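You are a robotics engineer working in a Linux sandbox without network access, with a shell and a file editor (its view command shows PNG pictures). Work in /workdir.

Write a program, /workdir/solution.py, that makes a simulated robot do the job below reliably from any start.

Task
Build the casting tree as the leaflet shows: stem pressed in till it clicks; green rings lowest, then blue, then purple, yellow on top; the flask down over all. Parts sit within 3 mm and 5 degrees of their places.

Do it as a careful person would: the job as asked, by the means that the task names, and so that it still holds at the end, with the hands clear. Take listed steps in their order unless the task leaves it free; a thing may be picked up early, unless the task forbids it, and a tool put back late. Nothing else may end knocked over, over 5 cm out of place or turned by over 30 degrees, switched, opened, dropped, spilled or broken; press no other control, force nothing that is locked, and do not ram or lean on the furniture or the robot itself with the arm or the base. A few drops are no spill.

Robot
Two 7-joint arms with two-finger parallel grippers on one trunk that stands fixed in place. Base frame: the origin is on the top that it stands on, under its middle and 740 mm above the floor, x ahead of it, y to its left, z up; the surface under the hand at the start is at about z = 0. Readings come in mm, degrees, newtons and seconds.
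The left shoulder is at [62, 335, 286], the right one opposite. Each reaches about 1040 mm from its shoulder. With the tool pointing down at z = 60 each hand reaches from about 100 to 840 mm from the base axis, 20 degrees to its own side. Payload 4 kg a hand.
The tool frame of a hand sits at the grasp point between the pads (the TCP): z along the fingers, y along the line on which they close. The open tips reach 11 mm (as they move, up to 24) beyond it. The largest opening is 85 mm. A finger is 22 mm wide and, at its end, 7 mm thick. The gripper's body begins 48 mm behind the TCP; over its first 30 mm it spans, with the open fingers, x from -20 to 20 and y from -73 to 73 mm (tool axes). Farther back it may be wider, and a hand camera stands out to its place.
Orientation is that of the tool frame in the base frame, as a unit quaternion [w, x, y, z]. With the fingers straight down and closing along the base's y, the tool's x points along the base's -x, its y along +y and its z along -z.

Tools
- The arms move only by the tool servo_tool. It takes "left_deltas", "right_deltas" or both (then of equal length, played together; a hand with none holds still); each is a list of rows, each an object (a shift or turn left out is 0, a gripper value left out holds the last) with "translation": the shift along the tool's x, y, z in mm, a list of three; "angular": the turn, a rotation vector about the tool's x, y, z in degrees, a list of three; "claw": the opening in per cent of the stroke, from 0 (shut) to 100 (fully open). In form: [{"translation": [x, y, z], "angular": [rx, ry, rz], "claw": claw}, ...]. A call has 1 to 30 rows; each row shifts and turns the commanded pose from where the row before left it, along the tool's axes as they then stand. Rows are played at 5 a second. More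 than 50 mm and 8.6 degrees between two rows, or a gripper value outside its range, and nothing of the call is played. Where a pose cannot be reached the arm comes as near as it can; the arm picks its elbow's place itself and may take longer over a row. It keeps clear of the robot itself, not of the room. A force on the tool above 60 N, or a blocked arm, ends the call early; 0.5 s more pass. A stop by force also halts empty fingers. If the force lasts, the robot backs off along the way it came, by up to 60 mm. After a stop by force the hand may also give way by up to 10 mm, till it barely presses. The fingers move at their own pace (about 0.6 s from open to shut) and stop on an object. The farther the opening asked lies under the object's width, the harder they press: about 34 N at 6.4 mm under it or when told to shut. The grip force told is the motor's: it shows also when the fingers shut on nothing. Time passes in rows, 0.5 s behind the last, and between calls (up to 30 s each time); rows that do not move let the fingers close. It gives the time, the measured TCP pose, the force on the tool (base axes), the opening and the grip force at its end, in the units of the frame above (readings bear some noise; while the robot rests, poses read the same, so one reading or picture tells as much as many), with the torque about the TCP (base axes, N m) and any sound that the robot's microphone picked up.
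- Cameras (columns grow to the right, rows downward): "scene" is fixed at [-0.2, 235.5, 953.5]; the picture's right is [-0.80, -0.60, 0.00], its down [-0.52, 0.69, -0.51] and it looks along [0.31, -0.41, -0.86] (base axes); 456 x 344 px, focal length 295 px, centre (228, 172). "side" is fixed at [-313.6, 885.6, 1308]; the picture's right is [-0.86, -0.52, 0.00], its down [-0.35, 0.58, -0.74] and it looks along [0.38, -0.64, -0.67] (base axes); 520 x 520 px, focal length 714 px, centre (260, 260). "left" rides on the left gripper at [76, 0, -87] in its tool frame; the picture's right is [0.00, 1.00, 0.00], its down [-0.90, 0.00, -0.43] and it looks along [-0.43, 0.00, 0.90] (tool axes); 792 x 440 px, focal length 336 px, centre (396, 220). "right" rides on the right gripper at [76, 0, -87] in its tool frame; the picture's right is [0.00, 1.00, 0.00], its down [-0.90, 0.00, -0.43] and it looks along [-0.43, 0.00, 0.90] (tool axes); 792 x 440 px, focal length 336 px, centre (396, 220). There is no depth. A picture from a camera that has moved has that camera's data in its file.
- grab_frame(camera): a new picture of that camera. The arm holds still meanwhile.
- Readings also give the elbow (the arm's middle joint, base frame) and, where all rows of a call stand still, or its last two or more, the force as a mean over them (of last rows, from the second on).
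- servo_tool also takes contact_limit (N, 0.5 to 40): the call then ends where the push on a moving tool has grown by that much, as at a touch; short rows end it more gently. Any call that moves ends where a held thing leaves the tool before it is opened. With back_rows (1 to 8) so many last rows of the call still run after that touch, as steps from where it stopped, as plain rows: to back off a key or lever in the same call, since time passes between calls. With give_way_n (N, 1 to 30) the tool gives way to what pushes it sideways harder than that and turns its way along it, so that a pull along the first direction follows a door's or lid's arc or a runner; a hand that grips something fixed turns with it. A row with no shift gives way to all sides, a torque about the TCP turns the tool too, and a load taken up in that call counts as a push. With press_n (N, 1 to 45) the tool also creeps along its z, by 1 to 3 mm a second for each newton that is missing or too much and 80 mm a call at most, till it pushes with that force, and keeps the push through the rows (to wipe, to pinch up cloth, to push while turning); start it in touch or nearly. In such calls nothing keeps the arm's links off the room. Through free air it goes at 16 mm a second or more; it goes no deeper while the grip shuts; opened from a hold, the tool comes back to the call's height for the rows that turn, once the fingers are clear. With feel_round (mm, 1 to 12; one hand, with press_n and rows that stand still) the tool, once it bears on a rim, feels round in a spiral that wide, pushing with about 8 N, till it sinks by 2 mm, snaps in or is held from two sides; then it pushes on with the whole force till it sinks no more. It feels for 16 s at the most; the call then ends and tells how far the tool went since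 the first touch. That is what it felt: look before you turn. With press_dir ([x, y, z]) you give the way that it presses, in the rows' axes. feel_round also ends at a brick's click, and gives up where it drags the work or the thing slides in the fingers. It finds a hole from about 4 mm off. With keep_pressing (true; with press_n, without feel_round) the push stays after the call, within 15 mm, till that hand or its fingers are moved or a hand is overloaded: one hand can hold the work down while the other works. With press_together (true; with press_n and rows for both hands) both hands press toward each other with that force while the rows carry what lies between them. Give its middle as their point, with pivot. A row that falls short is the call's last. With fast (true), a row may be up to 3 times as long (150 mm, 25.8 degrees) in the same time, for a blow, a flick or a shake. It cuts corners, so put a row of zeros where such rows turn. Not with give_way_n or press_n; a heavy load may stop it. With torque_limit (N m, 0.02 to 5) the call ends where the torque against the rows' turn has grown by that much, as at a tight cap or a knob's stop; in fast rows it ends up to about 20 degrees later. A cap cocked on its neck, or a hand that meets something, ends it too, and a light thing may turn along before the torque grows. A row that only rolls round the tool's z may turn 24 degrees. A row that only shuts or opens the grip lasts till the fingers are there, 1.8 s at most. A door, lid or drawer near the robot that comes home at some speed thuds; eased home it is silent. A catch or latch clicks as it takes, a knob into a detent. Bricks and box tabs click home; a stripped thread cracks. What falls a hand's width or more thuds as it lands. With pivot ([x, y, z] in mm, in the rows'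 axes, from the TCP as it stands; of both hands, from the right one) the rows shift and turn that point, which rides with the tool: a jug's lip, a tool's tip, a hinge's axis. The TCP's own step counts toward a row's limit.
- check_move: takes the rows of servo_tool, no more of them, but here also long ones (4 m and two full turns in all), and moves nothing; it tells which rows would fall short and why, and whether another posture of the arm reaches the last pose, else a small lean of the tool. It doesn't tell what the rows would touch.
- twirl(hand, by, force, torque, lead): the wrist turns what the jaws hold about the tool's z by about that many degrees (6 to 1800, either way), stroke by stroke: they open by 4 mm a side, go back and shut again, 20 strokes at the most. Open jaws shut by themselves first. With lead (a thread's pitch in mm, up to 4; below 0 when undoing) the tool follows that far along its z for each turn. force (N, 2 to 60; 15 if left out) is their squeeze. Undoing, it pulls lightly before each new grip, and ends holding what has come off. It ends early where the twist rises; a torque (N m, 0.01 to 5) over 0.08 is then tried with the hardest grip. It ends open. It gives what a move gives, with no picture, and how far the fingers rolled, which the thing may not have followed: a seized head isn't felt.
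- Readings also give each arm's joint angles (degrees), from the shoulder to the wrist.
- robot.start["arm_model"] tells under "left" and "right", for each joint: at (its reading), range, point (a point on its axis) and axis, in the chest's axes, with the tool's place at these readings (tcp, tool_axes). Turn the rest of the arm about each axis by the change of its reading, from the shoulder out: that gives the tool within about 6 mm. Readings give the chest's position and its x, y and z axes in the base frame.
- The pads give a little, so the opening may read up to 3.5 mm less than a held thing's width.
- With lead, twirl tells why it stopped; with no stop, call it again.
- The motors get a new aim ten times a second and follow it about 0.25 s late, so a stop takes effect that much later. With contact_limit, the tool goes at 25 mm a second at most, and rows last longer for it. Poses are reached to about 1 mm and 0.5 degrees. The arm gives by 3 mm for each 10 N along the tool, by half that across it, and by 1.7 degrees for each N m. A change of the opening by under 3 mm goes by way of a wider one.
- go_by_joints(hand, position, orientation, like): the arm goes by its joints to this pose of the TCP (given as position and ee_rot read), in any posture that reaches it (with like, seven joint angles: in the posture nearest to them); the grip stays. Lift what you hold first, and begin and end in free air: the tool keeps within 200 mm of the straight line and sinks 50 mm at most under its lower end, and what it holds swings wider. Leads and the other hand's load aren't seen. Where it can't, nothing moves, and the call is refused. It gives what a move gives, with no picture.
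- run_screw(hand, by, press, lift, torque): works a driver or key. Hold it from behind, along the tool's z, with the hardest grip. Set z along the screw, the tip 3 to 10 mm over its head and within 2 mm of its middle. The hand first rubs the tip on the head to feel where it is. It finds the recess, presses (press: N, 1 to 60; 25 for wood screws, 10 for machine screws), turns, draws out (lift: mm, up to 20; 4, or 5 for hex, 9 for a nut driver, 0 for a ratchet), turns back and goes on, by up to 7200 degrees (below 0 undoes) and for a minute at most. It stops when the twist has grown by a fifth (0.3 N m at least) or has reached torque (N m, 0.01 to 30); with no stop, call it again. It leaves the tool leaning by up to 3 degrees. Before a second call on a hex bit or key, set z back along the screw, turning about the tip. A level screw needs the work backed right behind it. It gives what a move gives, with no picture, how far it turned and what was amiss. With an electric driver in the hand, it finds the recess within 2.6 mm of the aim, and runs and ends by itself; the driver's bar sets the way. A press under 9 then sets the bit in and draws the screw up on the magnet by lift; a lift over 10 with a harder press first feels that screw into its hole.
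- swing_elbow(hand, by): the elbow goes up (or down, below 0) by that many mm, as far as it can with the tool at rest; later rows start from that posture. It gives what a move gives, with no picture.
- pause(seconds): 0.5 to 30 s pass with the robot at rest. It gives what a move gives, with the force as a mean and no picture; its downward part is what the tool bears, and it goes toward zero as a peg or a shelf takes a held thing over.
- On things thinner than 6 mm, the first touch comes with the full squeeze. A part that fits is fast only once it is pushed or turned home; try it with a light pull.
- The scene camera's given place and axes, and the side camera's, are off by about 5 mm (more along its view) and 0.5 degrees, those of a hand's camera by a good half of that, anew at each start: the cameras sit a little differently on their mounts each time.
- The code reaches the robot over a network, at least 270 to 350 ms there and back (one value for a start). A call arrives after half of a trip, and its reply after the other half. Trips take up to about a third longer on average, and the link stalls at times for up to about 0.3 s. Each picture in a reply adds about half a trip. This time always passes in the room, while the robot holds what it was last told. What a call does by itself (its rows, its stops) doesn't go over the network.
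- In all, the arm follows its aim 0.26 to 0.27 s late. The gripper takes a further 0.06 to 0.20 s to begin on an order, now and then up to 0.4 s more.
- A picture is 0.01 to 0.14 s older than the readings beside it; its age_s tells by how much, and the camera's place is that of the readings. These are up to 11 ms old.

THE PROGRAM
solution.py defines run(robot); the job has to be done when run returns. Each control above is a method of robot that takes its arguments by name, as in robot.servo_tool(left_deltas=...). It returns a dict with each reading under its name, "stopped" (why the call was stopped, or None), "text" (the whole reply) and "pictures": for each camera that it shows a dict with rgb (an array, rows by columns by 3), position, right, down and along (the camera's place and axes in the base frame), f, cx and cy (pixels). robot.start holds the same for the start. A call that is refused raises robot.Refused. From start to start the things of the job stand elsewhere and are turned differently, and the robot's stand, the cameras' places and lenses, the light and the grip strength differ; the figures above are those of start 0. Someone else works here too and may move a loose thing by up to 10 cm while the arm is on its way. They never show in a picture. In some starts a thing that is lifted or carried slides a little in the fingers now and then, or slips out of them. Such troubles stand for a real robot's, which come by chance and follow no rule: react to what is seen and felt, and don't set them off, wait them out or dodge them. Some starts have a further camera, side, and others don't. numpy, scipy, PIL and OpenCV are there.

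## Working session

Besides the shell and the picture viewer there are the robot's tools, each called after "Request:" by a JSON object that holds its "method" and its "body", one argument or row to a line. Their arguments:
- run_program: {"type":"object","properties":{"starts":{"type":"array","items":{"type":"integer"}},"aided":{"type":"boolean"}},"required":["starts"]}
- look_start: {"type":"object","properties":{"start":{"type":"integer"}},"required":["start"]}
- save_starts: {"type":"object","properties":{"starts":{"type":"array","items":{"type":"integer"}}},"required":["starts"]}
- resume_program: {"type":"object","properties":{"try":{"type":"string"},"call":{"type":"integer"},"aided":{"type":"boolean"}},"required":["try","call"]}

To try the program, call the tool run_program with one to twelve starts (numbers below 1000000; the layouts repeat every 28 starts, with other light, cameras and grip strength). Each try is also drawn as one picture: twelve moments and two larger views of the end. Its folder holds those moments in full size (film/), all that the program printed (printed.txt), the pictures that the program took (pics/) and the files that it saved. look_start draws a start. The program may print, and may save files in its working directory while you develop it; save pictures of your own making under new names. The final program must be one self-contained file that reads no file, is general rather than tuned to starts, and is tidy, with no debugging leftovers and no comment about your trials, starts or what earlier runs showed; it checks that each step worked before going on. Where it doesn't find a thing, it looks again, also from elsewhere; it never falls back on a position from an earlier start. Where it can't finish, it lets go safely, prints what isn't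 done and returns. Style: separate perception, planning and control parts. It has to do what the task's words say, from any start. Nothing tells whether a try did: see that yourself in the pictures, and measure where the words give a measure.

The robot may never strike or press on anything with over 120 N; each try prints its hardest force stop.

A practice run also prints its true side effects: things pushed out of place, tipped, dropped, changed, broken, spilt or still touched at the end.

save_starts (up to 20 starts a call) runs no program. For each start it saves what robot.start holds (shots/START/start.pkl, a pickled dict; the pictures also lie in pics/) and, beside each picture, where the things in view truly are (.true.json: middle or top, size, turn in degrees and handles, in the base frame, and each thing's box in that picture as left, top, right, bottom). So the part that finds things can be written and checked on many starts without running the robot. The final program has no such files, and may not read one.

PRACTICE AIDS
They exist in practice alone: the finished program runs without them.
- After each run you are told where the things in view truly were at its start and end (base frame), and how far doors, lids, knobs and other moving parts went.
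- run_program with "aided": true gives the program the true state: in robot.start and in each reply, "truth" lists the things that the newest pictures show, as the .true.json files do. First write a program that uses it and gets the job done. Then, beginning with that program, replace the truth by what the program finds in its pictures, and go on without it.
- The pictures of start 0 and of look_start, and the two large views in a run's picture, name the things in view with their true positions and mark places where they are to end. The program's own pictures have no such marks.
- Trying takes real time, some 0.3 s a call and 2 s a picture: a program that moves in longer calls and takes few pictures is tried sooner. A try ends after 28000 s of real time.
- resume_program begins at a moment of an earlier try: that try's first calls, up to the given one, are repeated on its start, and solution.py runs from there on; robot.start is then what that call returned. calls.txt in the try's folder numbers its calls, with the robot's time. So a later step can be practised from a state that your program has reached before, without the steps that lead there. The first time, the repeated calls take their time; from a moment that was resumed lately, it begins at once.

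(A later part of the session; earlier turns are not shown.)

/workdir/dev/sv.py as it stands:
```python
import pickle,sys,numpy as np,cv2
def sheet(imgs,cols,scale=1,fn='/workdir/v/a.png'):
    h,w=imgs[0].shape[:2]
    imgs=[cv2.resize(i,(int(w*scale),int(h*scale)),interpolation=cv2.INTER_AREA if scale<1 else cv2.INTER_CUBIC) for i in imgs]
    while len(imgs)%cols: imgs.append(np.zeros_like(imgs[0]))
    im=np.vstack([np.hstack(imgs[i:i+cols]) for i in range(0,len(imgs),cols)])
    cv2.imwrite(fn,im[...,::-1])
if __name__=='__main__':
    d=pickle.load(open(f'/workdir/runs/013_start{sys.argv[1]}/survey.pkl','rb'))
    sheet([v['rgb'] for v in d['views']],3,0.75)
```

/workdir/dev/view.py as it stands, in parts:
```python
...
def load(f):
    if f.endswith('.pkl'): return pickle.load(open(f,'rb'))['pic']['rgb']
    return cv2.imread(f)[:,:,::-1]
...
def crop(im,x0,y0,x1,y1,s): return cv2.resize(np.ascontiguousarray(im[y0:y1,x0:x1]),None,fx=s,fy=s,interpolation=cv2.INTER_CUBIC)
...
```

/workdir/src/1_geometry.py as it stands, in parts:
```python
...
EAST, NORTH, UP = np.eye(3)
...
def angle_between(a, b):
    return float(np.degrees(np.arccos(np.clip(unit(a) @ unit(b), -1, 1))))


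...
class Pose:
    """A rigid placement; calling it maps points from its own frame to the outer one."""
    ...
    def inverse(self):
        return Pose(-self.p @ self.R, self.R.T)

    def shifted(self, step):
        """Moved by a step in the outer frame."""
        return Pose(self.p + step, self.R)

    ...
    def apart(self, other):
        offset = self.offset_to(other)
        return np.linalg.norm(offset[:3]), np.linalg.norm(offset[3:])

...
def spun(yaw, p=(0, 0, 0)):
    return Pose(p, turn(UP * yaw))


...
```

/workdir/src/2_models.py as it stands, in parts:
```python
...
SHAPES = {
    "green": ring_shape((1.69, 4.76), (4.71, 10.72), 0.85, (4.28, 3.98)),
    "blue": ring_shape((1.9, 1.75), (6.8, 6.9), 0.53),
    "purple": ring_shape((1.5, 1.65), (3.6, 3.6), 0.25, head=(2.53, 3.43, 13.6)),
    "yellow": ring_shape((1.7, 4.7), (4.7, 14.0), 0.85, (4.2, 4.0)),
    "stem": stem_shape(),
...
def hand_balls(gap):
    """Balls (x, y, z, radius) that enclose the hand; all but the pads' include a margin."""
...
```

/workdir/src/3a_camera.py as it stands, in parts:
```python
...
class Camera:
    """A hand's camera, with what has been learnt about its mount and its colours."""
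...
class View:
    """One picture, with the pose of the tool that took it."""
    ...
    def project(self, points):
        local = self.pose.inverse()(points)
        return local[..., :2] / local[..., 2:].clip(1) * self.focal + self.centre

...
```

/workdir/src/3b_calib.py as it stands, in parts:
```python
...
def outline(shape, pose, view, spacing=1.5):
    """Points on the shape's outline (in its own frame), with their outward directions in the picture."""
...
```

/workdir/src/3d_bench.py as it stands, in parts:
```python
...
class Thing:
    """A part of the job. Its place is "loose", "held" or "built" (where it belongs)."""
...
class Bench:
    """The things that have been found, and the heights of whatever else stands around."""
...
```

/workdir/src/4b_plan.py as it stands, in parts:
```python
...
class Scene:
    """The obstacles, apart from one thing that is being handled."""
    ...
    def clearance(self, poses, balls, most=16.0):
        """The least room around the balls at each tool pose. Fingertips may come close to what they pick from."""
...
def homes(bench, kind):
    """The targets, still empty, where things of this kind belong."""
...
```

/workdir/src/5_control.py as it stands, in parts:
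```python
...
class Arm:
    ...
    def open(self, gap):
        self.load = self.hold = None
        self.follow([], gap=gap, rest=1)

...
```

```bash
cd /workdir && ls runs | tail -5 && cut -c1-230 runs/014_start0/log.txt | sed -n 1,175p
```

```text
013_start3
013_start6
013_start7
013_start8
014_start0
[  45.4    39] CAL [ 1.9  -4.43 -1.81  0.37 -0.17  0.07] [145.09 129.15 103.94]
[  92.3    88] CAL [ 0.01  0.27 -0.1   0.05 -0.09 -0.06] [141.   126.9  101.19]
[  92.3   115] STOCK missing [] [('base', [349.0, -150.0, -0.0]), ('stem', [412.0, -264.0, 109.0]), ('green', [184.0, 71.0, 35.0]), ('green', [174.0, 30.0, 35.0]), ('green', [154.0, -52.0, 35.0]), ('green', [164.0, -11.0, 35.0]), 
[  92.3   116] CHOOSE stem [ 412. -264.  109.] right cost 2.1 hold [ 0.   0.  17.5] ax[ 0. -0. -1.] yaw90.0 to [ 349. -150.  147.] True
[ 138.1   151]   at right [ 412. -264.  172.] q [-14  20 -31 114  13  50 100] elbow [ 191 -368  683]
[ 139.4   154]  locate 13 stem ('q0.97', [0.4, -0.3, 0.1], np.float64(0.1), 'TRUE d[ 0.4  0.4 -0.1] yaw-146 tilt0 (mine 0.1)')
[ 145.5   160]  shut 8.7 [-0.1  0.2  0. ]
[ 149.2   169]  held 14 q0.98 gap8.7 d [ 0.1  0.3 -0.2] [ 0.1 -0.   0.2] TRUE d[ 0.4 -0.2  0.3] yaw-146 tilt0 (mine 0.2)
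[ 153.9   177]   at right [ 350. -151.  199.] q [ -7  19 -48 113  16  55 131] elbow [ 189 -355  685]
[ 156.5   184]  held 15 q0.90 gap8.7 d [ 0.2  0.1 -0.2] [-0.  -0.1 -0.1] TRUE d[-0.9 -0.4  0.4] yaw-90 tilt0 (mine 0.4)
[ 156.5   184]  lineup [ 0.06 -0.29 -0.07]
[ 163.8   197]    reply stopped in row 18 (right hand): the force on the tool changed by as much as was asked; the commanded pose now lies on the row's line, as far along as the tool got snap [ 349.9 -150.5  165.4] [0.5 0.2 0.4]
[ 165.2   199]  push left 0.9 off [0.4 0.4 0.9 0.1 0.2 0. ] F [0.5 0.2 0.2] snap
[ 172.3   206]   at right [ 315. -150.  203.] q [ -2   5 -50 127  22  41 117] elbow [  88 -339  703]
[ 184.4   218]   at right [ 366. -179.  203.] q [  7  15  -7 112 -15  58 -66] elbow [ 171 -321  691]
[ 191.3   226]   at right [ 366. -121.  203.] q [ 18  29 -31  96  18  75   6] elbow [ 249 -276  653]
[ 192.7   229]  tree [ 348.9 -150.1  147.6] ax[ 0. -0.  1.] yaw89.8 TRUE d[-0.3 -0.   0.1] yaw-90 tilt0 (mine 0.2)
[ 192.7   233] CHOOSE green [184.  71.  35.] right cost 4.6 hold [ 0.  0. 19.] ax[-0.38 -0.   -0.93] yaw90.0 to [ 369. -171.   93.] True
[ 200.8   240]   at right [208.  68.  95.] q [ 42  40 -20 100 -10  51 -60] elbow [ 264 -157  612]
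[ 202.2   243]  locate 19 green ('q0.92', [0.2, 0.1, -0.4], np.float64(1.2), 'TRUE d[ 0.  -0.3  0.6] yaw-97 tilt0 (mine 0.2)')
[ 208.2   249]  shut 22.8 [-0.1  0.1  0.1]
[ 211.7   255]  held 20 q0.86 gap22.8 d [-0.7  0.3  0.8] [0.1 0.7 0.2] TRUE d[-0.5  0.2 -0.6] yaw-97 tilt0 (mine 0.3)
[ 221.7   268]   at right [ 387. -188.  136.] q [-24  37 -50 109  13  53 104] elbow [ 288 -436  623]
[ 224.6   273]  held 21 q0.82 gap22.8 d [-0.3  0.   0.4] [-0.   0.   0.1] TRUE d[-0.1  0.  -0.6] yaw45 tilt41 (mine 41.3)
[ 224.6   273]  lineup [-0.11  0.07  0.18]
[ 231.1   280]    reply stopped in row 14 (right hand): the force on the tool changed by as much as was asked; the commanded pose now lies on the row's line, as far along as the tool got None [ 373.1 -174.1  113.5] [ 0.6 -0.4 -0.1
[ 232.4   281]  push left -0.1 off [ 0.4 -0.6 -0.1 -0.2 -0.  -0.2] F [-0.1 -0.3  0.4] snap
[ 240.0   290]  judge 22 green q0.62 True [ 0.2  0.4 -0.2 -0.1 -0.   0.2] TRUE d[ 0.2 -0.4 -0.1] yaw45 tilt46 (mine 46.1)
[ 240.0   293] CHOOSE green [154. -52.  35.] left cost 5.1 hold [ 0.  0. 19.] ax[-0.38 -0.   -0.93] yaw90.0 to [ 369. -130.   93.] True
[ 260.2   306]   at left [176. -61.  95.] q [ 47  44 -26  95   2  60 -46] elbow [261 123 593]
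[ 263.0   310]  locate 23 green ('q0.91', [0.0, 0.0, -0.4], np.float64(1.6), 'TRUE d[-0.2  0.2  0.2] yaw-113 tilt0 (mine 0.1)')
[ 268.9   314]  shut 23.0 [ 0.  -0.4 -0.4]
[ 273.7   321]  held 24 q0.88 gap23.0 d [-0.4 -0.6  0.6] [ 0.2 -0.4  0.3] TRUE d[-0.8  0.5 -0.2] yaw-113 tilt0 (mine 0.6)
[ 281.8   329]   at left [ 387. -112.  134.] q [ 16  54 -54  79  25  61  69] elbow [388 242 535]
[ 284.7   334]  held 25 q0.78 gap23.0 d [-0.3 -0.   0.4] [ 0.   1.3 -0.2] TRUE d[-0.1  0.3 -0.5] yaw135 tilt42 (mine 42.5)
[ 284.7   334]  lineup [ 0.14 -0.07  0.08]
[ 291.1   341]    reply stopped in row 14 (left hand): the force on the tool changed by as much as was asked; the commanded pose now lies on the row's line, as far along as the tool got None [ 373.2 -126.6  110.5] [-0.6  0.4  1. ]
[ 292.5   343]  push left -0.6 off [-0.3 -1.1 -0.6  0.1  0.1  0.4] F [0.3 0.  0.2] 
[ 300.1   352]  judge 26 green q0.64 True [-0.1  0.5 -0.2  0.4  0.3 -0.4] TRUE d[0.1 0.1 0.1] yaw135 tilt46 (mine 46.6)
[ 300.1   354] CHOOSE green [164. -11.  35.] left cost 4.8 hold [ 0.  0. 17.] ax[-0.38 -0.   -0.93] yaw90.0 to [ 328. -129.   94.] True
[ 309.2   363]   at left [187. -16.  93.] q [ 42  39 -23 105  -4  53 -46] elbow [259 160 614]
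[ 310.6   365]  locate 27 green ('q0.89', [0.1, 0.1, -0.5], np.float64(2.1), 'TRUE d[-0.2  0.3  0.3] yaw-101 tilt0 (mine 0.1)')
[ 316.6   371]  shut 22.8 [ 0.2  0.1 -0.4]
[ 320.1   375]  held 28 q0.86 gap22.8 d [-0.2  0.4  0.5] [-0.3 -0.  -0.5] TRUE d[-0.5 -0.1 -0.5] yaw-100 tilt0 (mine 0.3)
[ 325.0   380]   at left [ 310. -111.  133.] q [ 54  29 -13 108  28  28 -43] elbow [184 165 653]
[ 327.8   383]  held 29 q0.68 gap22.8 d [-0.6  0.   0.8] [0.1 0.7 0.4] TRUE d[-0.9  0.  -1.7] yaw-135 tilt41 (mine 41.3)
[ 327.8   383]  lineup [ 0.11  0.06 -0.05]
[ 334.1   391]    reply stopped in row 13 (left hand): the force on the tool changed by as much as was asked; the commanded pose now lies on the row's line, as far along as the tool got None [ 325.4 -125.5  109.6] [-1.1  1.6 -0.1]
[ 335.5   393]  push left -1.0 off [-0.5 -0.6 -1.  -0.   0.   0.2] F [ 0.4 -0.9  0.6] 
[ 343.3   401]  judge 30 green q0.64 True [-0.4  0.6 -0.4 -0.7 -0.3 -0.7] TRUE d[-0.3  0.5 -0. ] yaw-135 tilt46 (mine 45.1)
[ 343.3   401] CHOOSE green [174.  30.  35.] left cost 3.1 hold [ 0.  0. 17.] ax[-0.38 -0.   -0.93] yaw90.0 to [ 328. -170.   94.] True
[ 347.8   404]   at left [196.  22.  93.] q [ 39  37 -22 108  -1  54 -38] elbow [259 176 625]
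[ 349.2   407]  locate 31 green ('q0.91', [0.3, -0.1, -0.5], np.float64(1.5), 'TRUE d[-0.1 -0.2  0.5] yaw-109 tilt0 (mine 0.3)')
[ 355.1   411]  shut 22.8 [-0.2 -0.  -0.1]
[ 358.6   416]  held 32 q0.92 gap22.8 d [-0.6  0.4  1. ] [0.2 0.8 0.5] TRUE d[-1.   0.4  0.1] yaw-109 tilt0 (mine 0.5)
[ 365.0   423]   at left [ 310. -188.  133.] q [  73   50    3   63   14   75 -121] elbow [158  23 551]
[ 367.8   428]  held 33 q0.74 gap22.8 d [-0.3 -0.   0.5] [-0.1  0.6 -0.1] TRUE d[-0.1 -0.1 -1.7] yaw-45 tilt40 (mine 41.3)
[ 367.8   428]  lineup [ 0.29  0.31 -0.  ]
[ 374.5   436]  push left -1.0 off [ 0.7 -0.2 -1.  -0.2  0.1  0. ] F [ 0.1 -2.4  3.4] 
[ 380.8   442]  judge 34 green q0.53 True [ 0.8  0.5 -0.7 -0.6  0.6 -1.4] TRUE d[-0.1 -0.6 -0.3] yaw-44 tilt46 (mine 45.2)
[ 380.8   446] CHOOSE blue [228.  60.  35.] left cost 4.2 hold [ 0.  0. 19.] ax[-0.38 -0.   -0.93] yaw90.0 to [ 349. -121.  120.] True
[ 390.2   452]   at left [253.  57.  94.] q [ 29  36 -19 109  -4  54 -37] elbow [275 217 630]
[ 391.6   455]  locate 35 blue ('q0.89', [0.4, -0.3, -0.2], np.float64(0.7), 'TRUE d[-0.4  0.4 -0.1] yaw-97 tilt0 (mine 0.5)')
[ 397.6   458]  shut 23.0 [0.1 0.2 0. ]
[ 401.1   462]  held 36 q0.96 gap23.0 d [-0.3  0.1  0.9] [-0.3  0.8  0.1] TRUE d[-0.5 -0.1 -0.9] yaw-97 tilt0 (mine 0.1)
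[ 407.4   468]   at left [349. -95. 162.] q [ 24  33 -36 101  14  37  27] elbow [273 245 640]
[ 410.2   472]  held 37 q0.96 gap23.0 d [-0.1  0.   0.2] [-0.2  0.4  0.1] TRUE d[-0.4 -0.4 -0.5] yaw-180 tilt41 (mine 41.2)
[ 410.2   472]  lineup [0.06 0.16 0.02]
[ 416.6   478]    reply stopped in row 14 (left hand): the force on the tool changed by as much as was asked; the commanded pose now lies on the row's line, as far along as the tool got None [ 349.7 -115.2  138.4] [ 1.  -0.2  0.4]
[ 418.0   480]  push left -0.7 off [-0.6 -0.4 -0.7 -0.1 -0.1  0.4] F [ 0.3  0.2 -0.1] 
[ 426.1   488]  judge 38 blue q0.83 True [-0.3  0.9 -0.3 -2.  -0.2  0.3] TRUE d[ 0.1  0.4 -1. ] yaw-180 tilt45 (mine 44.0)
[ 426.1   491] CHOOSE blue [199. -63.  35.] left cost 4.9 hold [ 0.  0. 17.] ax[-0.21 -0.   -0.98] yaw90.0 to [ 320. -150.  120.] True
[ 434.0   495]   at left [211. -67.  95.] q [ 51  38 -18  98   2  53 -44] elbow [229 128 617]
[ 435.3   498]  locate 39 blue ('q0.91', [0.1, -0.3, -0.2], np.float64(1.2), 'TRUE d[-0.5 -0.  -0.3] yaw-113 tilt0 (mine 0.5)')
[ 441.1   501]  shut 23.1 [0.2 0.  0.3]
[ 444.6   507]  held 40 q0.95 gap23.1 d [-0.2 -0.1  0.2] [0.5 0.2 0.4] TRUE d[-0.5 -0.4 -0.2] yaw-113 tilt0 (mine 0.2)
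[ 450.0   513]   at left [ 292. -150.  159.] q [  82   35    3   94   34   50 -100] elbow [ 99  93 631]
[ 452.9   518]  held 41 q0.83 gap23.1 d [-0.1 -0.   0.3] [ 0.   1.1 -0. ] TRUE d[ 0.   0.3 -1.2] yaw-90 tilt40 (mine 41.3)
[ 452.9   518]  lineup [0.2  0.15 0.05]
[ 459.5   526]  push left -0.9 off [ 0.   0.5 -0.9 -0.2  0.1  0.1] F [-0.2  0.2  3.2] 
[ 467.3   534]  judge 42 blue q0.88 True [-0.4  0.8 -0.6 -1.1 -0.5  0.5] TRUE d[-0.5  0.4 -0.1] yaw-90 tilt45 (mine 44.7)
[ 467.3   537] CHOOSE blue [218.  19.  35.] right cost 5.0 hold [ 0.  0. 19.] ax[-0.38 -0.   -0.93] yaw90.0 to [ 378. -150.  120.] True
[ 487.3   551]   at right [196.  26.  94.] q [ 50  46 -54 113  61  69  22] elbow [ 258 -106  584]
[ 488.7   553]  locate 43 blue ('q0.91', [0.2, -0.1, -0.1], np.float64(0.5), 'TRUE d[-0.4 -0.2 -0.1] yaw-109 tilt0 (mine 0.1)')
[ 494.8   558]  shut 22.6 [-0.  -0.1  0.3]
[ 498.2   564]  held 44 q0.95 gap22.6 d [-0.3  2.4  0.7] [ 5.7  0.  -2.8] TRUE d[ 0.2 -0.4 -0.6] yaw-109 tilt7 (mine 6.3)
[ 504.6   574]   at right [ 405. -152.  159.] q [-21  59 -80  95  40  81 111] elbow [ 390 -471  506]
[ 508.8   579]  held 45 q0.96 gap22.6 d [ 0.   0.1 -0. ] [0.3 0.1 0.1] TRUE d[-0.5  0.1 -0.8] yaw-91 tilt41 (mine 41.0)
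[ 508.8   579]  lineup [-0.05  0.15  0.13]
[ 514.0   583]    reply stopped in row 8 (right hand): the force on the tool changed by as much as was asked; the commanded pose now lies on the row's line, as far along as the tool got None [ 392.  -150.9  142.8] [ 0.2 -0.2  0.4]
[ 515.4   585]  push left 9.6 off [ 1.1 -1.2  9.6 -0.2  0.2 -0.6] F [-0.1  0.2 -0.1] snap
[ 522.3   595]  held 46 q0.95 gap22.6 d [-0.  0.  0.] [0.  0.  0.1] TRUE d[-0.4  0.1 -0.9] yaw-90 tilt41 (mine 41.0)
[ 522.3   595]  lineup [0.01 0.05 0.12]
[ 527.3   599]    reply stopped in row 6 (right hand): the force on the tool changed by as much as was asked; the commanded pose now lies on the row's line, as far along as the tool got None [ 392.8 -150.9  143.2] [ 0.5  0.2 -0.3]
[ 528.7   600]  push left 10.4 off [ 1.3 -1.5 10.4 -0.2 -0.2 -0.2] F [-0.5  0.5  0.1] snap
[ 533.0   608]  held 47 q0.95 gap22.6 d [-0. -0. -0.] [ 0.  -0.  -0.1] TRUE d[ 0.   0.1 -0.6] yaw-90 tilt41 (mine 41.0)
[ 533.0   608]  lineup [0.14 0.17 0.1 ]
[ 538.0   613]    reply stopped in row 7 (right hand): the force on the tool changed by as much as was asked; the commanded pose now lies on the row's line, as far along as the tool got None [ 391.6 -151.3  142.8] [0.4 0.3 0.8]
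[ 539.4   616]  push left 9.2 off [ 0.9 -2.   9.2 -0.5 -0.1 -0.2] F [-1.7 -0.5  1. ] snap
[ 543.7   622]  held 48 q0.96 gap22.6 d [-0.1  0.   0.1] [0.  0.2 0. ] TRUE d[ 0.1  0.2 -0.4] yaw-90 tilt41 (mine 41.1)
[ 543.7   622]  lineup [0.12 0.23 0.12]
[ 548.6   628]    reply stopped in row 6 (right hand): the force on the tool changed by as much as was asked; the commanded pose now lies on the row's line, as far along as the tool got None [ 394.1 -150.4  143. ] [-0.2 -0.8  0.9]
[ 549.9   630]  push left 11.0 off [ 1.7 -1.3 11.  -0.2 -0.2 -0.2] F [-0.1 -0.   0.4] snap
[ 554.2   637]  held 49 q0.96 gap22.6 d [ 0.  -0.  -0.1] [-0.   0.1 -0. ] TRUE d[-0.4 -0.  -1.2] yaw-90 tilt41 (mine 41.2)
[ 554.2   637]  lineup [-0.08 -0.04  0.1 ]
[ 559.2   642]    reply stopped in row 6 (right hand): the force on the tool changed by as much as was asked; the commanded pose now lies on the row's line, as far along as the tool got None [ 393.2 -149.6  143.4] [-0.2  0.3 -0.2]
[ 560.6   644]  push left 10.9 off [ 1.6 -1.8 10.9 -0.2 -0.2 -0.2] F [-0.1 -0.   0.1] snap
[ 564.9   651]  held 50 q0.95 gap22.6 d [-0. -0.  0.] [ 0.  0. -0.] TRUE d[-0.4  0.1 -1.2] yaw-90 tilt41 (mine 41.1)
[ 564.9   651]  lineup [0.14 0.04 0.09]
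[ 569.7   657]    reply stopped in row 6 (right hand): the force on the tool changed by as much as was asked; the commanded pose now lies on the row's line, as far along as the tool got None [ 392.5 -151.7  142.7] [-0.8  0.5  0.1]
[ 571.0   659]  push left 9.8 off [ 1.8 -1.7  9.8 -0.2 -0.2 -0.2] F [-0.4  0.5  0.3] snap
[ 572.3   661] TROUBLE the blue ring does not go into its socket
[ 577.3   669]  held 51 q0.93 gap22.6 d [-0.  0.  0.] [0.  0.2 0. ] TRUE d[-0.4  0.1 -0.7] yaw-90 tilt41 (mine 41.3)
[ 577.3   676] TROUBLE there is no place for the blue part as it is held
[ 589.1   692]  held 52 q0.92 gap22.6 d [-0. -0. -0.] [ 0.  -0.1 -0. ] TRUE d[-0.6  0.  -0.8] yaw-90 tilt41 (mine 41.2)
[ 589.1   697] TROUBLE there is no place for the blue part as it is held
[ 600.1   711]  held 53 q0.95 gap22.6 d [ 0.  0. -0.] [ 0.  -0.1  0.1] TRUE d[ 0.4 -0.3 -0.9] yaw-90 tilt41 (mine 41.1)
[ 600.1   717] TROUBLE there is no place for the blue part as it is held
[ 611.7   733]  held 54 q0.94 gap22.6 d [-0.1  0.   0. ] [-0.   0.1 -0.1] TRUE d[ 0.2 -0.2 -0.9] yaw-90 tilt41 (mine 41.3)
[ 611.7   738] TROUBLE there is no place for the blue part as it is held
[ 622.6   752]  held 55 q0.95 gap22.6 d [ 0.1 -0.  -0.1] [ 0.1 -0.2 -0.1] TRUE d[ 0.   0.4 -1. ] yaw-90 tilt41 (mine 41.1)
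[ 622.6   758] TROUBLE there is no place for the blue part as it is held
[ 633.7   773]  held 56 q0.95 gap22.6 d [ 0.1 -0.  -0.1] [-0.1 -0.2  0.1] TRUE d[ 0.3 -0.1 -1.1] yaw-90 tilt41 (mine 40.9)
[ 633.7   779] TROUBLE there is no place for the blue part as it is held
[ 645.4   797]  held 57 q0.89 gap22.6 d [ 0.1  0.  -0.1] [ 0.2 -0.3  0.2] TRUE d[ 0.1 -0.5 -0.4] yaw-90 tilt41 (mine 40.7)
[ 645.4   804] TROUBLE there is no place for the blue part as it is held
[ 657.4   822]  held 58 q0.88 gap22.6 d [-0.2  0.   0.3] [0.2 0.1 0.4] TRUE d[-0.3 -0.1 -0.6] yaw-90 tilt41 (mine 40.9)
[ 657.4   828] TROUBLE there is no place for the blue part as it is held
[ 669.1   845]  held 59 q0.92 gap22.6 d [-0.2 -0.   0.3] [-0.   0.5 -0.1] TRUE d[-0.4 -0.2 -1.1] yaw-90 tilt41 (mine 41.4)
[ 669.1   852] TROUBLE there is no place for the blue part as it is held
[ 681.3   870]  held 60 q0.88 gap22.6 d [-0.1 -0.   0.2] [-0.1  0.2 -0.4] TRUE d[ 0.4  0.5 -0.9] yaw-90 tilt41 (mine 41.5)
[ 681.3   876] TROUBLE there is no place for the blue part as it is held
[ 692.9   893]  held 61 q0.88 gap22.6 d [ 0.2  0.  -0.3] [-0.1 -0.2 -0.4] TRUE d[-0.   0.3 -1. ] yaw-90 tilt41 (mine 41.3)
[ 692.9   898] TROUBLE there is no place for the blue part as it is held
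[ 702.6   912]  held 62 q0.88 gap22.6 d [ 0.  0. -0.] [ 0.1 -0.2  0.2] TRUE d[-0.  -0.2 -1.2] yaw-90 tilt41 (mine 41.1)
[ 702.6   917] TROUBLE there is no place for the blue part as it is held
[ 712.3   932]  held 63 q0.88 gap22.6 d [-0.1  0.   0.1] [-0.   0.5 -0.3] TRUE d[ 0.4  0.5 -1.1] yaw-90 tilt40 (mine 40.8)
[ 712.3   936] TROUBLE there is no place for the blue part as it is held
[ 722.2   950]  held 64 q0.87 gap22.6 d [ 0.3 -0.  -0.4] [-0.1 -0.3 -0. ] TRUE d[ 0.2  0.4 -0.4] yaw-91 tilt39 (mine 39.2)
[ 722.2   954] TROUBLE there is no place for the blue part as it is held
[ 722.2   954] TROUBLE there is no clear way for the right hand
[ 722.2   954] Traceback (most recent call last):
  File "solution.py", line 1638, in run
    try: _run(_Spy(robot))
         ~~~~^^^^^^^^^^^^^
  File "solution.py", line 1577, in run
    builder.park(arm)
    ~~~~~~~~~~~~^^^^^
  File "solution.py", line 1296, in park
    self.travel(arm, pointing_down([330, arm.side * 560 - 50, 380], -arm.side * 90), None, True)
    ~~~~~~~~~~~^^^^^^^^^^^^^^^^^^^^^^^^^^^^^^^^^^^^^^^^^^^^^^^^^^^^^^^^^^^^^^^^^^^^^^^^^^^^^^^^^
  File "solution.py", line 1593, in g
    r = f(*a, **k)
  File "solution.py", line 1285, in travel
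    raise Trouble(f"there is no clear way for the {arm.name} hand")
<run_path>.Trouble: there is no clear way for the right hand

[ 722.2   954] END
```

```bash
cd /workdir && cat dev/S.py && cat dev/t9.py | head -60 && ls runs/014_start0 | head -30 && sed -n 1,5p runs/014_start0/calls.txt && grep -n "" runs/014_start0/calls.txt | sed -n 235,290p | cut -c1-200
```

```text
"""loads the source parts and survey data"""
import glob,pickle,sys,time,os
import numpy as np
np.set_printoptions(suppress=True,precision=2,linewidth=170)
for _f in sorted(glob.glob('/workdir/src/[0-9]*.py')): exec(compile(open(_f).read(),_f,'exec'))
from sv import sheet
STARTS=(2,3,6,7,8,10,11,12,18,23,25,27)
def survey(s,cal=True):
    d=pickle.load(open(f'/workdir/runs/013_start{s}/survey.pkl','rb')); cams={n:Camera() for n in('left','right')}; V=[]; T={}
    for v in d['views']:
        w=View(cams[v['name']],v['rgb'],v['f'],(396,220),Pose(v['p'],v['R']),v['gap']); w.name=v['name']; V.append(w)
        for t in v['truth']: T[(t['name'],tuple(np.round(np.array(t['centre'])/6)))]=t
    fn=f'/workdir/dev/cal{s}.pkl'
    if cal and os.path.exists(fn):
        for n,(p,R,w) in pickle.load(open(fn,'rb')).items(): cams[n].mount=Pose(p,R); cams[n].wood=w
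    else:
        for n in cams: calibrate([v for v in V if v.name==n])
        pickle.dump({n:(c.mount.p,c.mount.R,c.wood) for n,c in cams.items()},open(fn,'wb'))
    return V,list(T.values()),d['start']
KIND={'signet ring pattern':'green','plain band pattern':'blue','claw ring pattern':'purple','crest ring pattern':'yellow','wax stem':'stem','casting flask':'flask'}
def tpose(t):
    k=KIND[t['name']]; c=np.array(t['centre']); R=turn(UP*t['yaw'])@turn(EAST*t['tilt'])
    up={'stem':51.5,'flask':76}.get(k,9 if k!='blue' else 10)
    return k,Pose(c+R[:,2]*up,R)
def draw(v,shape,pose,sc=4,pad=12,col=(0,255,0),size=None):
    uv=v.project(pose(shape.corners)); lo=np.floor(uv.min(0)-pad).astype(int); hi=(uv.max(0)+pad).astype(int)
    if size: sc=size/max(hi-lo); c=(lo+hi)/2; lo=c-size/sc/2; W=(size,size)
    else: W=tuple(((hi-lo)*sc).astype(int))
    im=cv2.warpAffine(v.rgb,np.array([[sc,0,-lo[0]*sc],[0,sc,-lo[1]*sc]],float),W,flags=cv2.INTER_CUBIC)
    P,n=outline(shape,pose,v,1.0)
    for p in np.round((v.project(pose(P))-lo)*sc).astype(int):
        if 0<=p[0]<im.shape[1] and 0<=p[1]<im.shape[0]: im[p[1],p[0]]=col
    return im
def old(f,name,_c={}):
    """a start-0 close-up"""
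    d=pickle.load(open('/workdir/runs/'+f+'.pkl','rb')); L=d['last']
    if name not in _c:
        _c[name]=Camera()
        fs=sorted(glob.glob(f'/workdir/runs/007_start0/{name[0]}[0-9]*.pkl')); vs=[]
        for g in fs[:8]:
            e=pickle.load(open(g,'rb')); vs.append(_c[name].view(e['pic'],np.array(e['last'][name+'_position']),e['last'][name+'_finger_gap']))
        calibrate(vs); print(name,CAMERA_MOUNT.offset_to(_c[name].mount),_c[name].wood)
    v=_c[name].view(d['pic'],np.array(L[name+'_position']),L[name+'_finger_gap']); v.truth=d['reply'].get('truth'); return v
from S import *
class FakeArm:
    def __init__(s,st,n): s.name=n; s.side=1 if n=='left' else -1; s.chain=Chain(st['arm_model'][n],st['chest position'],s.side); s.busy=False
def bench_of(s):
    V,T,st=survey(s); fn=f'/workdir/dev/bench{s}.pkl'; b=Bench()
    if os.path.exists(fn):
        th,b.heights=pickle.load(open(fn,'rb')); b.things=[Thing(k,Pose(p,R),pl) for k,p,R,pl in th]
    else:
        b.take_stock(V); pickle.dump(([(t.kind,t.pose.p,t.pose.R,t.place) for t in b.things],b.heights),open(fn,'wb'))
    return b,st
def lean(h): return round(np.degrees(np.arctan2(-h.axis[0],-h.axis[2])))
if __name__=='__main__':
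  for s in map(int,sys.argv[1:]):
    b,st=bench_of(s); arms=[FakeArm(st,n) for n in('left','right')]; t0=time.time(); print(s,'missing',b.missing(),end=' ')
    base=b.one('base').pose; tree=base@Pose(UP*STEM_SEAT)
    for kind in list(COUNTS)[1:]:
        tg={'stem':[tree],'flask':[base@Pose(UP*186)]}.get(kind) or [tree@m@Pose(UP*20) for m in socket_mouths(kind)]
        print('\n  ',kind,end=' ')
        for th in b.all(kind):
            p=plan_transfer(b,th,[(t,0) for t in tg],arms)
            if p is None: print('NONE',end=' | '); th.pose=tg.pop(); th.place='built'; continue
            sc=Scene(b,th); ba=hand_balls(OPENINGS[kind]); w1=pick_way(th,p.grip); w2=place_way(kind,p.grip.hold,p.target); r=sc.room_along([w1,w2],ba)
            q=p.arm.chain.solve([w1[5]])[0][0]; th.place='held'; ro=plan_route(Scene(b,th),p.arm.chain,q,w1[5],w2[5],np.r_[hand_balls(WIDTHS[kind]),load_balls(kind,p.grip.hold)],45)
            print(f"{p.arm.name[0]} c{p.cost:.1f} g{lean(p.grip.hold)} {p.grip.hold.p[0]:.0f},{p.grip.hold.p[2]:.0f} t{angle_between(w2[0].axis,-UP):.0f} r{r[0]:.0f},{r[1]:.0f} h{max(x.p[2] for x in ro) if ro else -1:.0f}",end=' | ')
            for a in arms: a.busy=a is p.arm
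            tg=[t for t in tg if np.linalg.norm(t.p-p.target.p)>1]; th.pose=p.target; th.place='built'
    print(round(time.time()-t0))

def finished_tree(bench, thing):
    """The bench as it will be when it is this thing's turn."""
    future = Bench()
    future.heights, future.things = bench.heights, list(bench.things)
    for kind in itertools.takewhile(lambda kind: kind != thing.kind, ORDER):
        built = [Thing(kind, pose, "built") for pose in homes(future, kind)]
        future.things = [other for other in future.things if other.kind != kind or other.place == "built"] + built
    return future


bench012.pkl
calls.txt
film
film.png
log.txt
pics
printed.txt
solution.py
start.pkl
v001.pkl
v002.pkl
v003.pkl
v004.pkl
v005.pkl
v006.pkl
v007.pkl
v008.pkl
v009.pkl
v010.pkl
v011.pkl
v012.pkl
v013.pkl
v014.pkl
v015.pkl
v016.pkl
v017.pkl
v018.pkl
v019.pkl
v020.pkl
v021.pkl
1 7.5 s servo_tool
2 10.6 s servo_tool
3 15.5 s servo_tool
4 16.9 s pause
5 17.2 s grab_frame
235:235 528.7 s pause
236:236 530.0 s servo_tool
237:237 531.7 s servo_tool
238:238 533.0 s pause
239:239 533.4 s grab_frame
240:240 535.8 s servo_tool
241:241 538.0 s servo_tool
242:242 539.4 s pause
243:243 540.7 s servo_tool
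244:244 542.4 s servo_tool
245:245 543.7 s pause
246:246 544.0 s grab_frame
247:247 546.5 s servo_tool
248:248 548.6 s servo_tool
249:249 549.9 s pause
250:250 551.2 s servo_tool
251:251 552.9 s servo_tool
252:252 554.2 s pause
253:253 554.6 s grab_frame
254:254 557.1 s servo_tool
255:255 559.2 s servo_tool
256:256 560.6 s pause
257:257 561.9 s servo_tool
258:258 563.5 s servo_tool
259:259 564.9 s pause
260:260 565.2 s grab_frame
261:261 567.6 s servo_tool
262:262 569.7 s servo_tool
263:263 571.0 s pause
264:264 572.3 s servo_tool
265:265 573.7 s pause
266:266 576.0 s servo_tool
267:267 577.3 s pause
268:268 577.7 s grab_frame
269:269 585.4 s pause
270:270 587.7 s servo_tool
271:271 589.1 s pause
272:272 589.4 s grab_frame
273:273 596.5 s pause
274:274 598.8 s servo_tool
275:275 600.1 s pause
276:276 600.5 s grab_frame
277:277 608.1 s pause
278:278 610.4 s servo_tool
279:279 611.7 s pause
280:280 612.1 s grab_frame
281:281 619.0 s pause
282:282 621.2 s servo_tool
283:283 622.6 s pause
284:284 623.0 s grab_frame
285:285 630.1 s pause
286:286 632.4 s servo_tool
287:287 633.7 s pause
288:288 634.1 s grab_frame
289:289 641.7 s pause
290:290 644.0 s servo_tool
```

```bash
cd /workdir/dev && cat > L.py <<'EOF'
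"""loads logged views of a run"""
from S import *
_cams={}
def lv(run,n):
    d=pickle.load(open(f'/workdir/runs/{run}/v{n:03d}.pkl','rb')); c=Camera(); c.mount=Pose(*d['mount']); c.wood=d['wood']
    v=View(c,d['rgb'],d['f'],(396,220),Pose(d['p'],d['R']),d['gap']); v.name=d['name']; v.truth=d['truth']; v.n=n
    v.things=[Thing(k,Pose(p,R),pl) for k,p,R,pl in d['things']]; v.hold=[(k,Pose(p,R)) for k,p,R in d['hold']]
    return v
def over(v,items,sc=2,crop=None):
    im=cv2.resize(v.rgb,None,fx=sc,fy=sc,interpolation=cv2.INTER_CUBIC)
    for k,pose,col in items:
        try: P,n=outline(SHAPES[k],pose,v,1.0)
        except Exception: continue
        for p in np.round((v.project(pose(P))+0.5)*sc-0.5).astype(int):
            if 0<=p[0]<im.shape[1] and 0<=p[1]<im.shape[0]: im[p[1],p[0]]=col
    if crop: im=im[crop[1]*sc:crop[3]*sc,crop[0]*sc:crop[2]*sc]
    return im
def save(im): cv2.imwrite('/workdir/v/a.png',im[...,::-1])
def bench_at(run,v):
    fs=[f for f in sorted(glob.glob(f'/workdir/runs/{run}/bench*.pkl')) if int(f[-7:-4])<=v.n]
    return Bench(v.things,pickle.load(open(fs[-1],'rb'))[1])
EOF
cat sv.py | head -20
cat > t20.py <<'EOF'
from L import *
v=lv('014_start0',46); k,h=v.hold[0]
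items=[(t.kind,t.pose,(255,255,0)) for t in v.things if t.kind=='stem']+[(k,v.tool@h,(255,0,0))]
im=over(v,items,2); save(im)
b=bench_at('014_start0',v); th=[t for t in b.things if t.place=='held'][0]; sc=Scene(b,th)
home=[p for p,_ in homes(b,'blue') if p.p[0]>370][0]
for yaw in (0,180):
  tg=home@spun(yaw); tool=tg@h.inverse()
  if tool.apart(v.tool)[1]<20:
    for d in (26,20,14,10,5,0):
        t=tool.shifted(tg.axis*d); print(d,t.p,sc.clearance([t],hand_balls(22.6)))
print(v.tool.p, v.tool.axis, angle_between(v.tool.axis,-UP))
for t in v.truth: print(t['name'],t['centre'],t.get('size'))
EOF
python3 t20.py
```

```text
import pickle,sys,numpy as np,cv2
def sheet(imgs,cols,scale=1,fn='/workdir/v/a.png'):
    h,w=imgs[0].shape[:2]
    imgs=[cv2.resize(i,(int(w*scale),int(h*scale)),interpolation=cv2.INTER_AREA if scale<1 else cv2.INTER_CUBIC) for i in imgs]
    while len(imgs)%cols: imgs.append(np.zeros_like(imgs[0]))
    im=np.vstack([np.hstack(imgs[i:i+cols]) for i in range(0,len(imgs),cols)])
    cv2.imwrite(fn,im[...,::-1])
if __name__=='__main__':
    d=pickle.load(open(f'/workdir/runs/013_start{sys.argv[1]}/survey.pkl','rb'))
    sheet([v['rgb'] for v in d['views']],3,0.75)
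26 [ 402.08 -152.24  155.76] [16.]
20 [ 398.12 -152.22  151.25] [16.]
14 [ 394.17 -152.2   146.74] [12.47]
10 [ 391.53 -152.19  143.73] [10.44]
5 [ 388.23 -152.17  139.97] [8.89]
0 [ 384.94 -152.16  136.21] [7.05]
[ 403.19 -150.74  154.58] [-0.31  0.1  -0.94] 19.10966798087612
signet ring pattern [366.0, -168.0, 86.0] [23.0, 11.0, 44.0]
signet ring pattern [332.0, -168.0, 86.0] [23.0, 11.0, 44.0]
signet ring pattern [332.0, -132.0, 86.0] [23.0, 11.0, 44.0]
signet ring pattern [366.0, -132.0, 86.0] [23.0, 11.0, 44.0]
plain band pattern [349.0, -127.0, 113.0] [23.0, 7.0, 42.0]
plain band pattern [390.0, -149.0, 132.0] [23.0, 7.0, 42.0]
plain band pattern [209.0, -23.0, 25.0] [23.0, 7.0, 42.0]
plain band pattern [326.0, -150.0, 112.0] [23.0, 7.0, 42.0]
claw ring pattern [285.0, -270.0, 26.0] [23.0, 7.0, 44.0]
claw ring pattern [287.0, -312.0, 26.0] [23.0, 7.0, 44.0]
claw ring pattern [290.0, -354.0, 26.0] [23.0, 7.0, 44.0]
claw ring pattern [292.0, -396.0, 26.0] [23.0, 7.0, 44.0]
crest ring pattern [161.0, -209.0, 4.0] [24.0, 14.0, 44.0]
casting flask [438.0, -373.0, 76.0] [102.0, 102.0, 152.0]
wax stem [349.0, -150.0, 96.0] [38.0, 40.0, 116.0]
stem rest [419.0, 0.0, 9.0] [60.0, 60.0, 18.0]
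```

View /workdir/v/a.png

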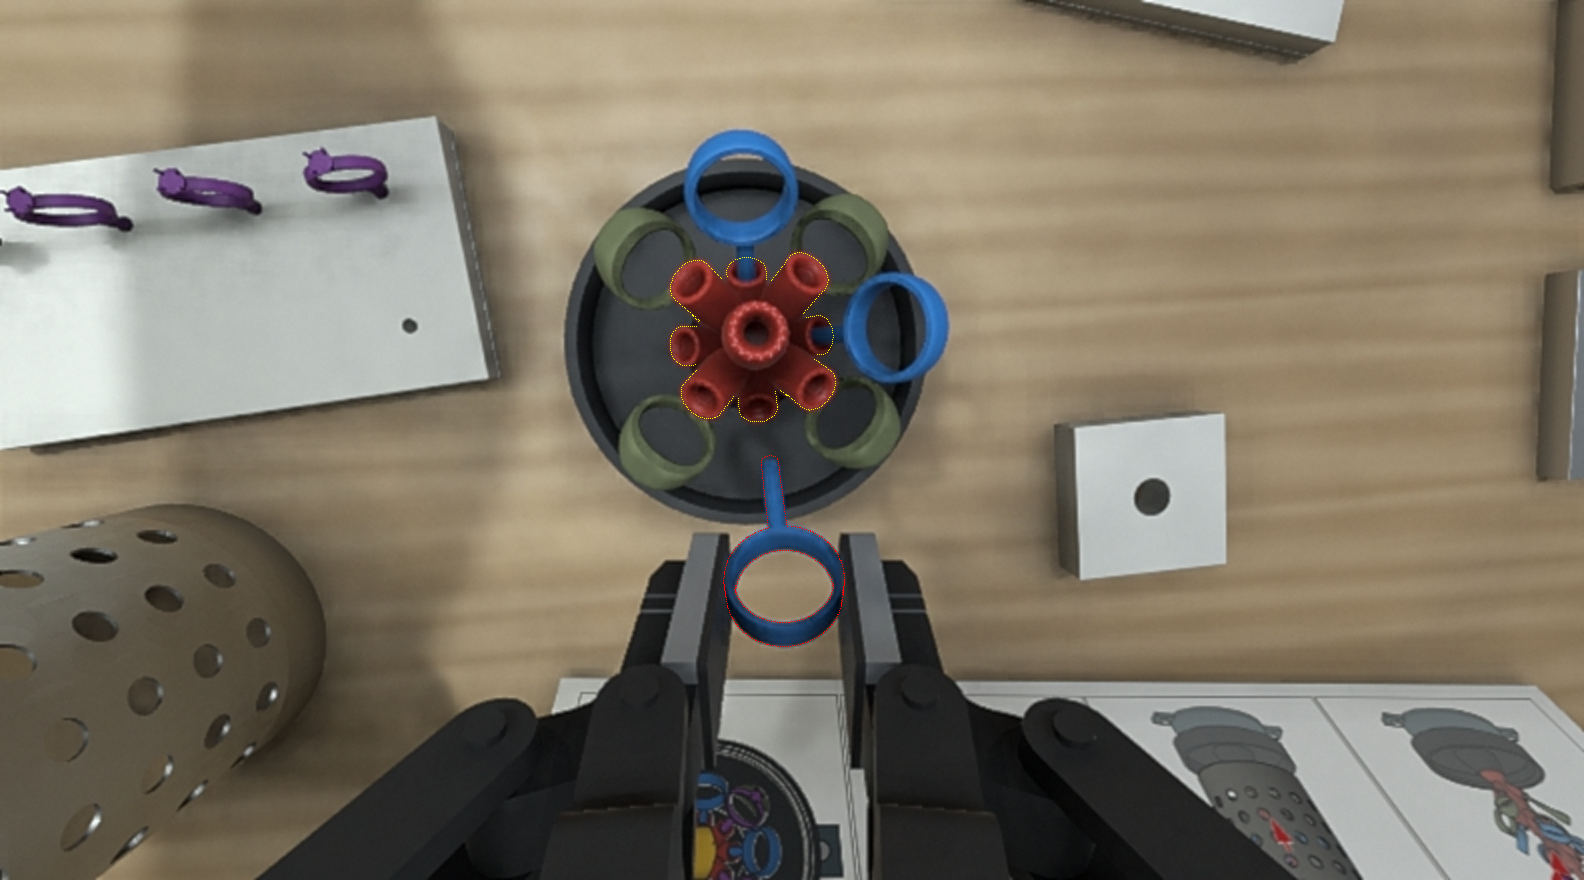

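```bash
cd /workdir/dev && cat > t21.py <<'EOF'
from L import *
for n in range(1,47):
    v=lv('014_start0',n); f=[t['centre'] for t in v.truth or [] if t['name']=='casting flask']
    print(n,v.name,v.tool.p.round(),f)
EOF
python3 t21.py | head -24; cat ../runs/014_start0/printed.txt | tail -30 | cut -c1-300
```

```text
1 right [ 400. -400.  335.] [[492.0, -448.0, 76.0]]
2 right [ 470. -330.  335.] [[492.0, -448.0, 76.0]]
3 right [ 540. -250.  344.] [[492.0, -448.0, 76.0]]
4 right [ 329. -170.  335.] [[492.0, -448.0, 76.0]]
5 right [ 400. -130.  335.] [[492.0, -448.0, 76.0]]
6 right [ 340. -330.  336.] [[492.0, -448.0, 76.0]]
7 left [399. 269. 335.] [[492.0, -448.0, 76.0]]
8 left [470. 199. 335.] [[492.0, -448.0, 76.0]]
9 left [540. 120. 345.] [[492.0, -448.0, 76.0]]
10 left [330.  40. 335.] [[492.0, -448.0, 76.0]]
11 left [400.  -1. 335.] [[492.0, -448.0, 76.0]]
12 left [340. 200. 335.] [[492.0, -448.0, 76.0]]
13 right [ 412. -264.  172.] [[438.0, -373.0, 76.0]]
14 right [ 413. -264.  157.] [[438.0, -373.0, 76.0]]
15 right [ 350. -150.  199.] [[438.0, -373.0, 76.0]]
16 right [ 316. -150.  203.] [[438.0, -373.0, 76.0]]
17 right [ 367. -180.  203.] [[438.0, -373.0, 76.0]]
18 right [ 367. -121.  203.] [[438.0, -373.0, 76.0]]
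19 right [208.  67.  96.] [[438.0, -373.0, 76.0]]
20 right [192.  69.  78.] [[438.0, -373.0, 76.0]]
21 right [ 386. -187.  133.] [[438.0, -373.0, 76.0]]
22 right [ 383. -184.  156.] [[438.0, -373.0, 76.0]]
23 left [176. -62.  93.] [[438.0, -373.0, 76.0]]
24 left [161. -55.  75.] [[438.0, -373.0, 76.0]]
Trying again: the blue ring does not go into its socket
Trying again: there is no place for the blue part as it is held
Trying again: there is no place for the blue part as it is held
Trying again: there is no place for the blue part as it is held
Trying again: there is no place for the blue part as it is held
Trying again: there is no place for the blue part as it is held
Trying again: there is no place for the blue part as it is held
Trying again: there is no place for the blue part as it is held
Trying again: there is no place for the blue part as it is held
Trying again: there is no place for the blue part as it is held
Trying again: there is no place for the blue part as it is held
Trying again: there is no place for the blue part as it is held
Trying again: there is no place for the blue part as it is held
Trying again: there is no place for the blue part as it is held
Trying again: there is no place for the blue part as it is held
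Not finished: there is no place for the blue part as it is held
  try: _run(_Spy(robot))
         ~~~~^^^^^^^^^^^^^
  File "solution.py", line 1577, in run
    builder.park(arm)
    ~~~~~~~~~~~~^^^^^
  File "solution.py", line 1296, in park
    self.travel(arm, pointing_down([330, arm.side * 560 - 50, 380], -arm.side * 90), None, True)
    ~~~~~~~~~~~^^^^^^^^^^^^^^^^^^^^^^^^^^^^^^^^^^^^^^^^^^^^^^^^^^^^^^^^^^^^^^^^^^^^^^^^^^^^^^^^^
  File "solution.py", line 1593, in g
    r = f(*a, **k)
  File "solution.py", line 1285, in travel
    raise Trouble(f"there is no clear way for the {arm.name} hand")
<run_path>.Trouble: there is no clear way for the right hand
```

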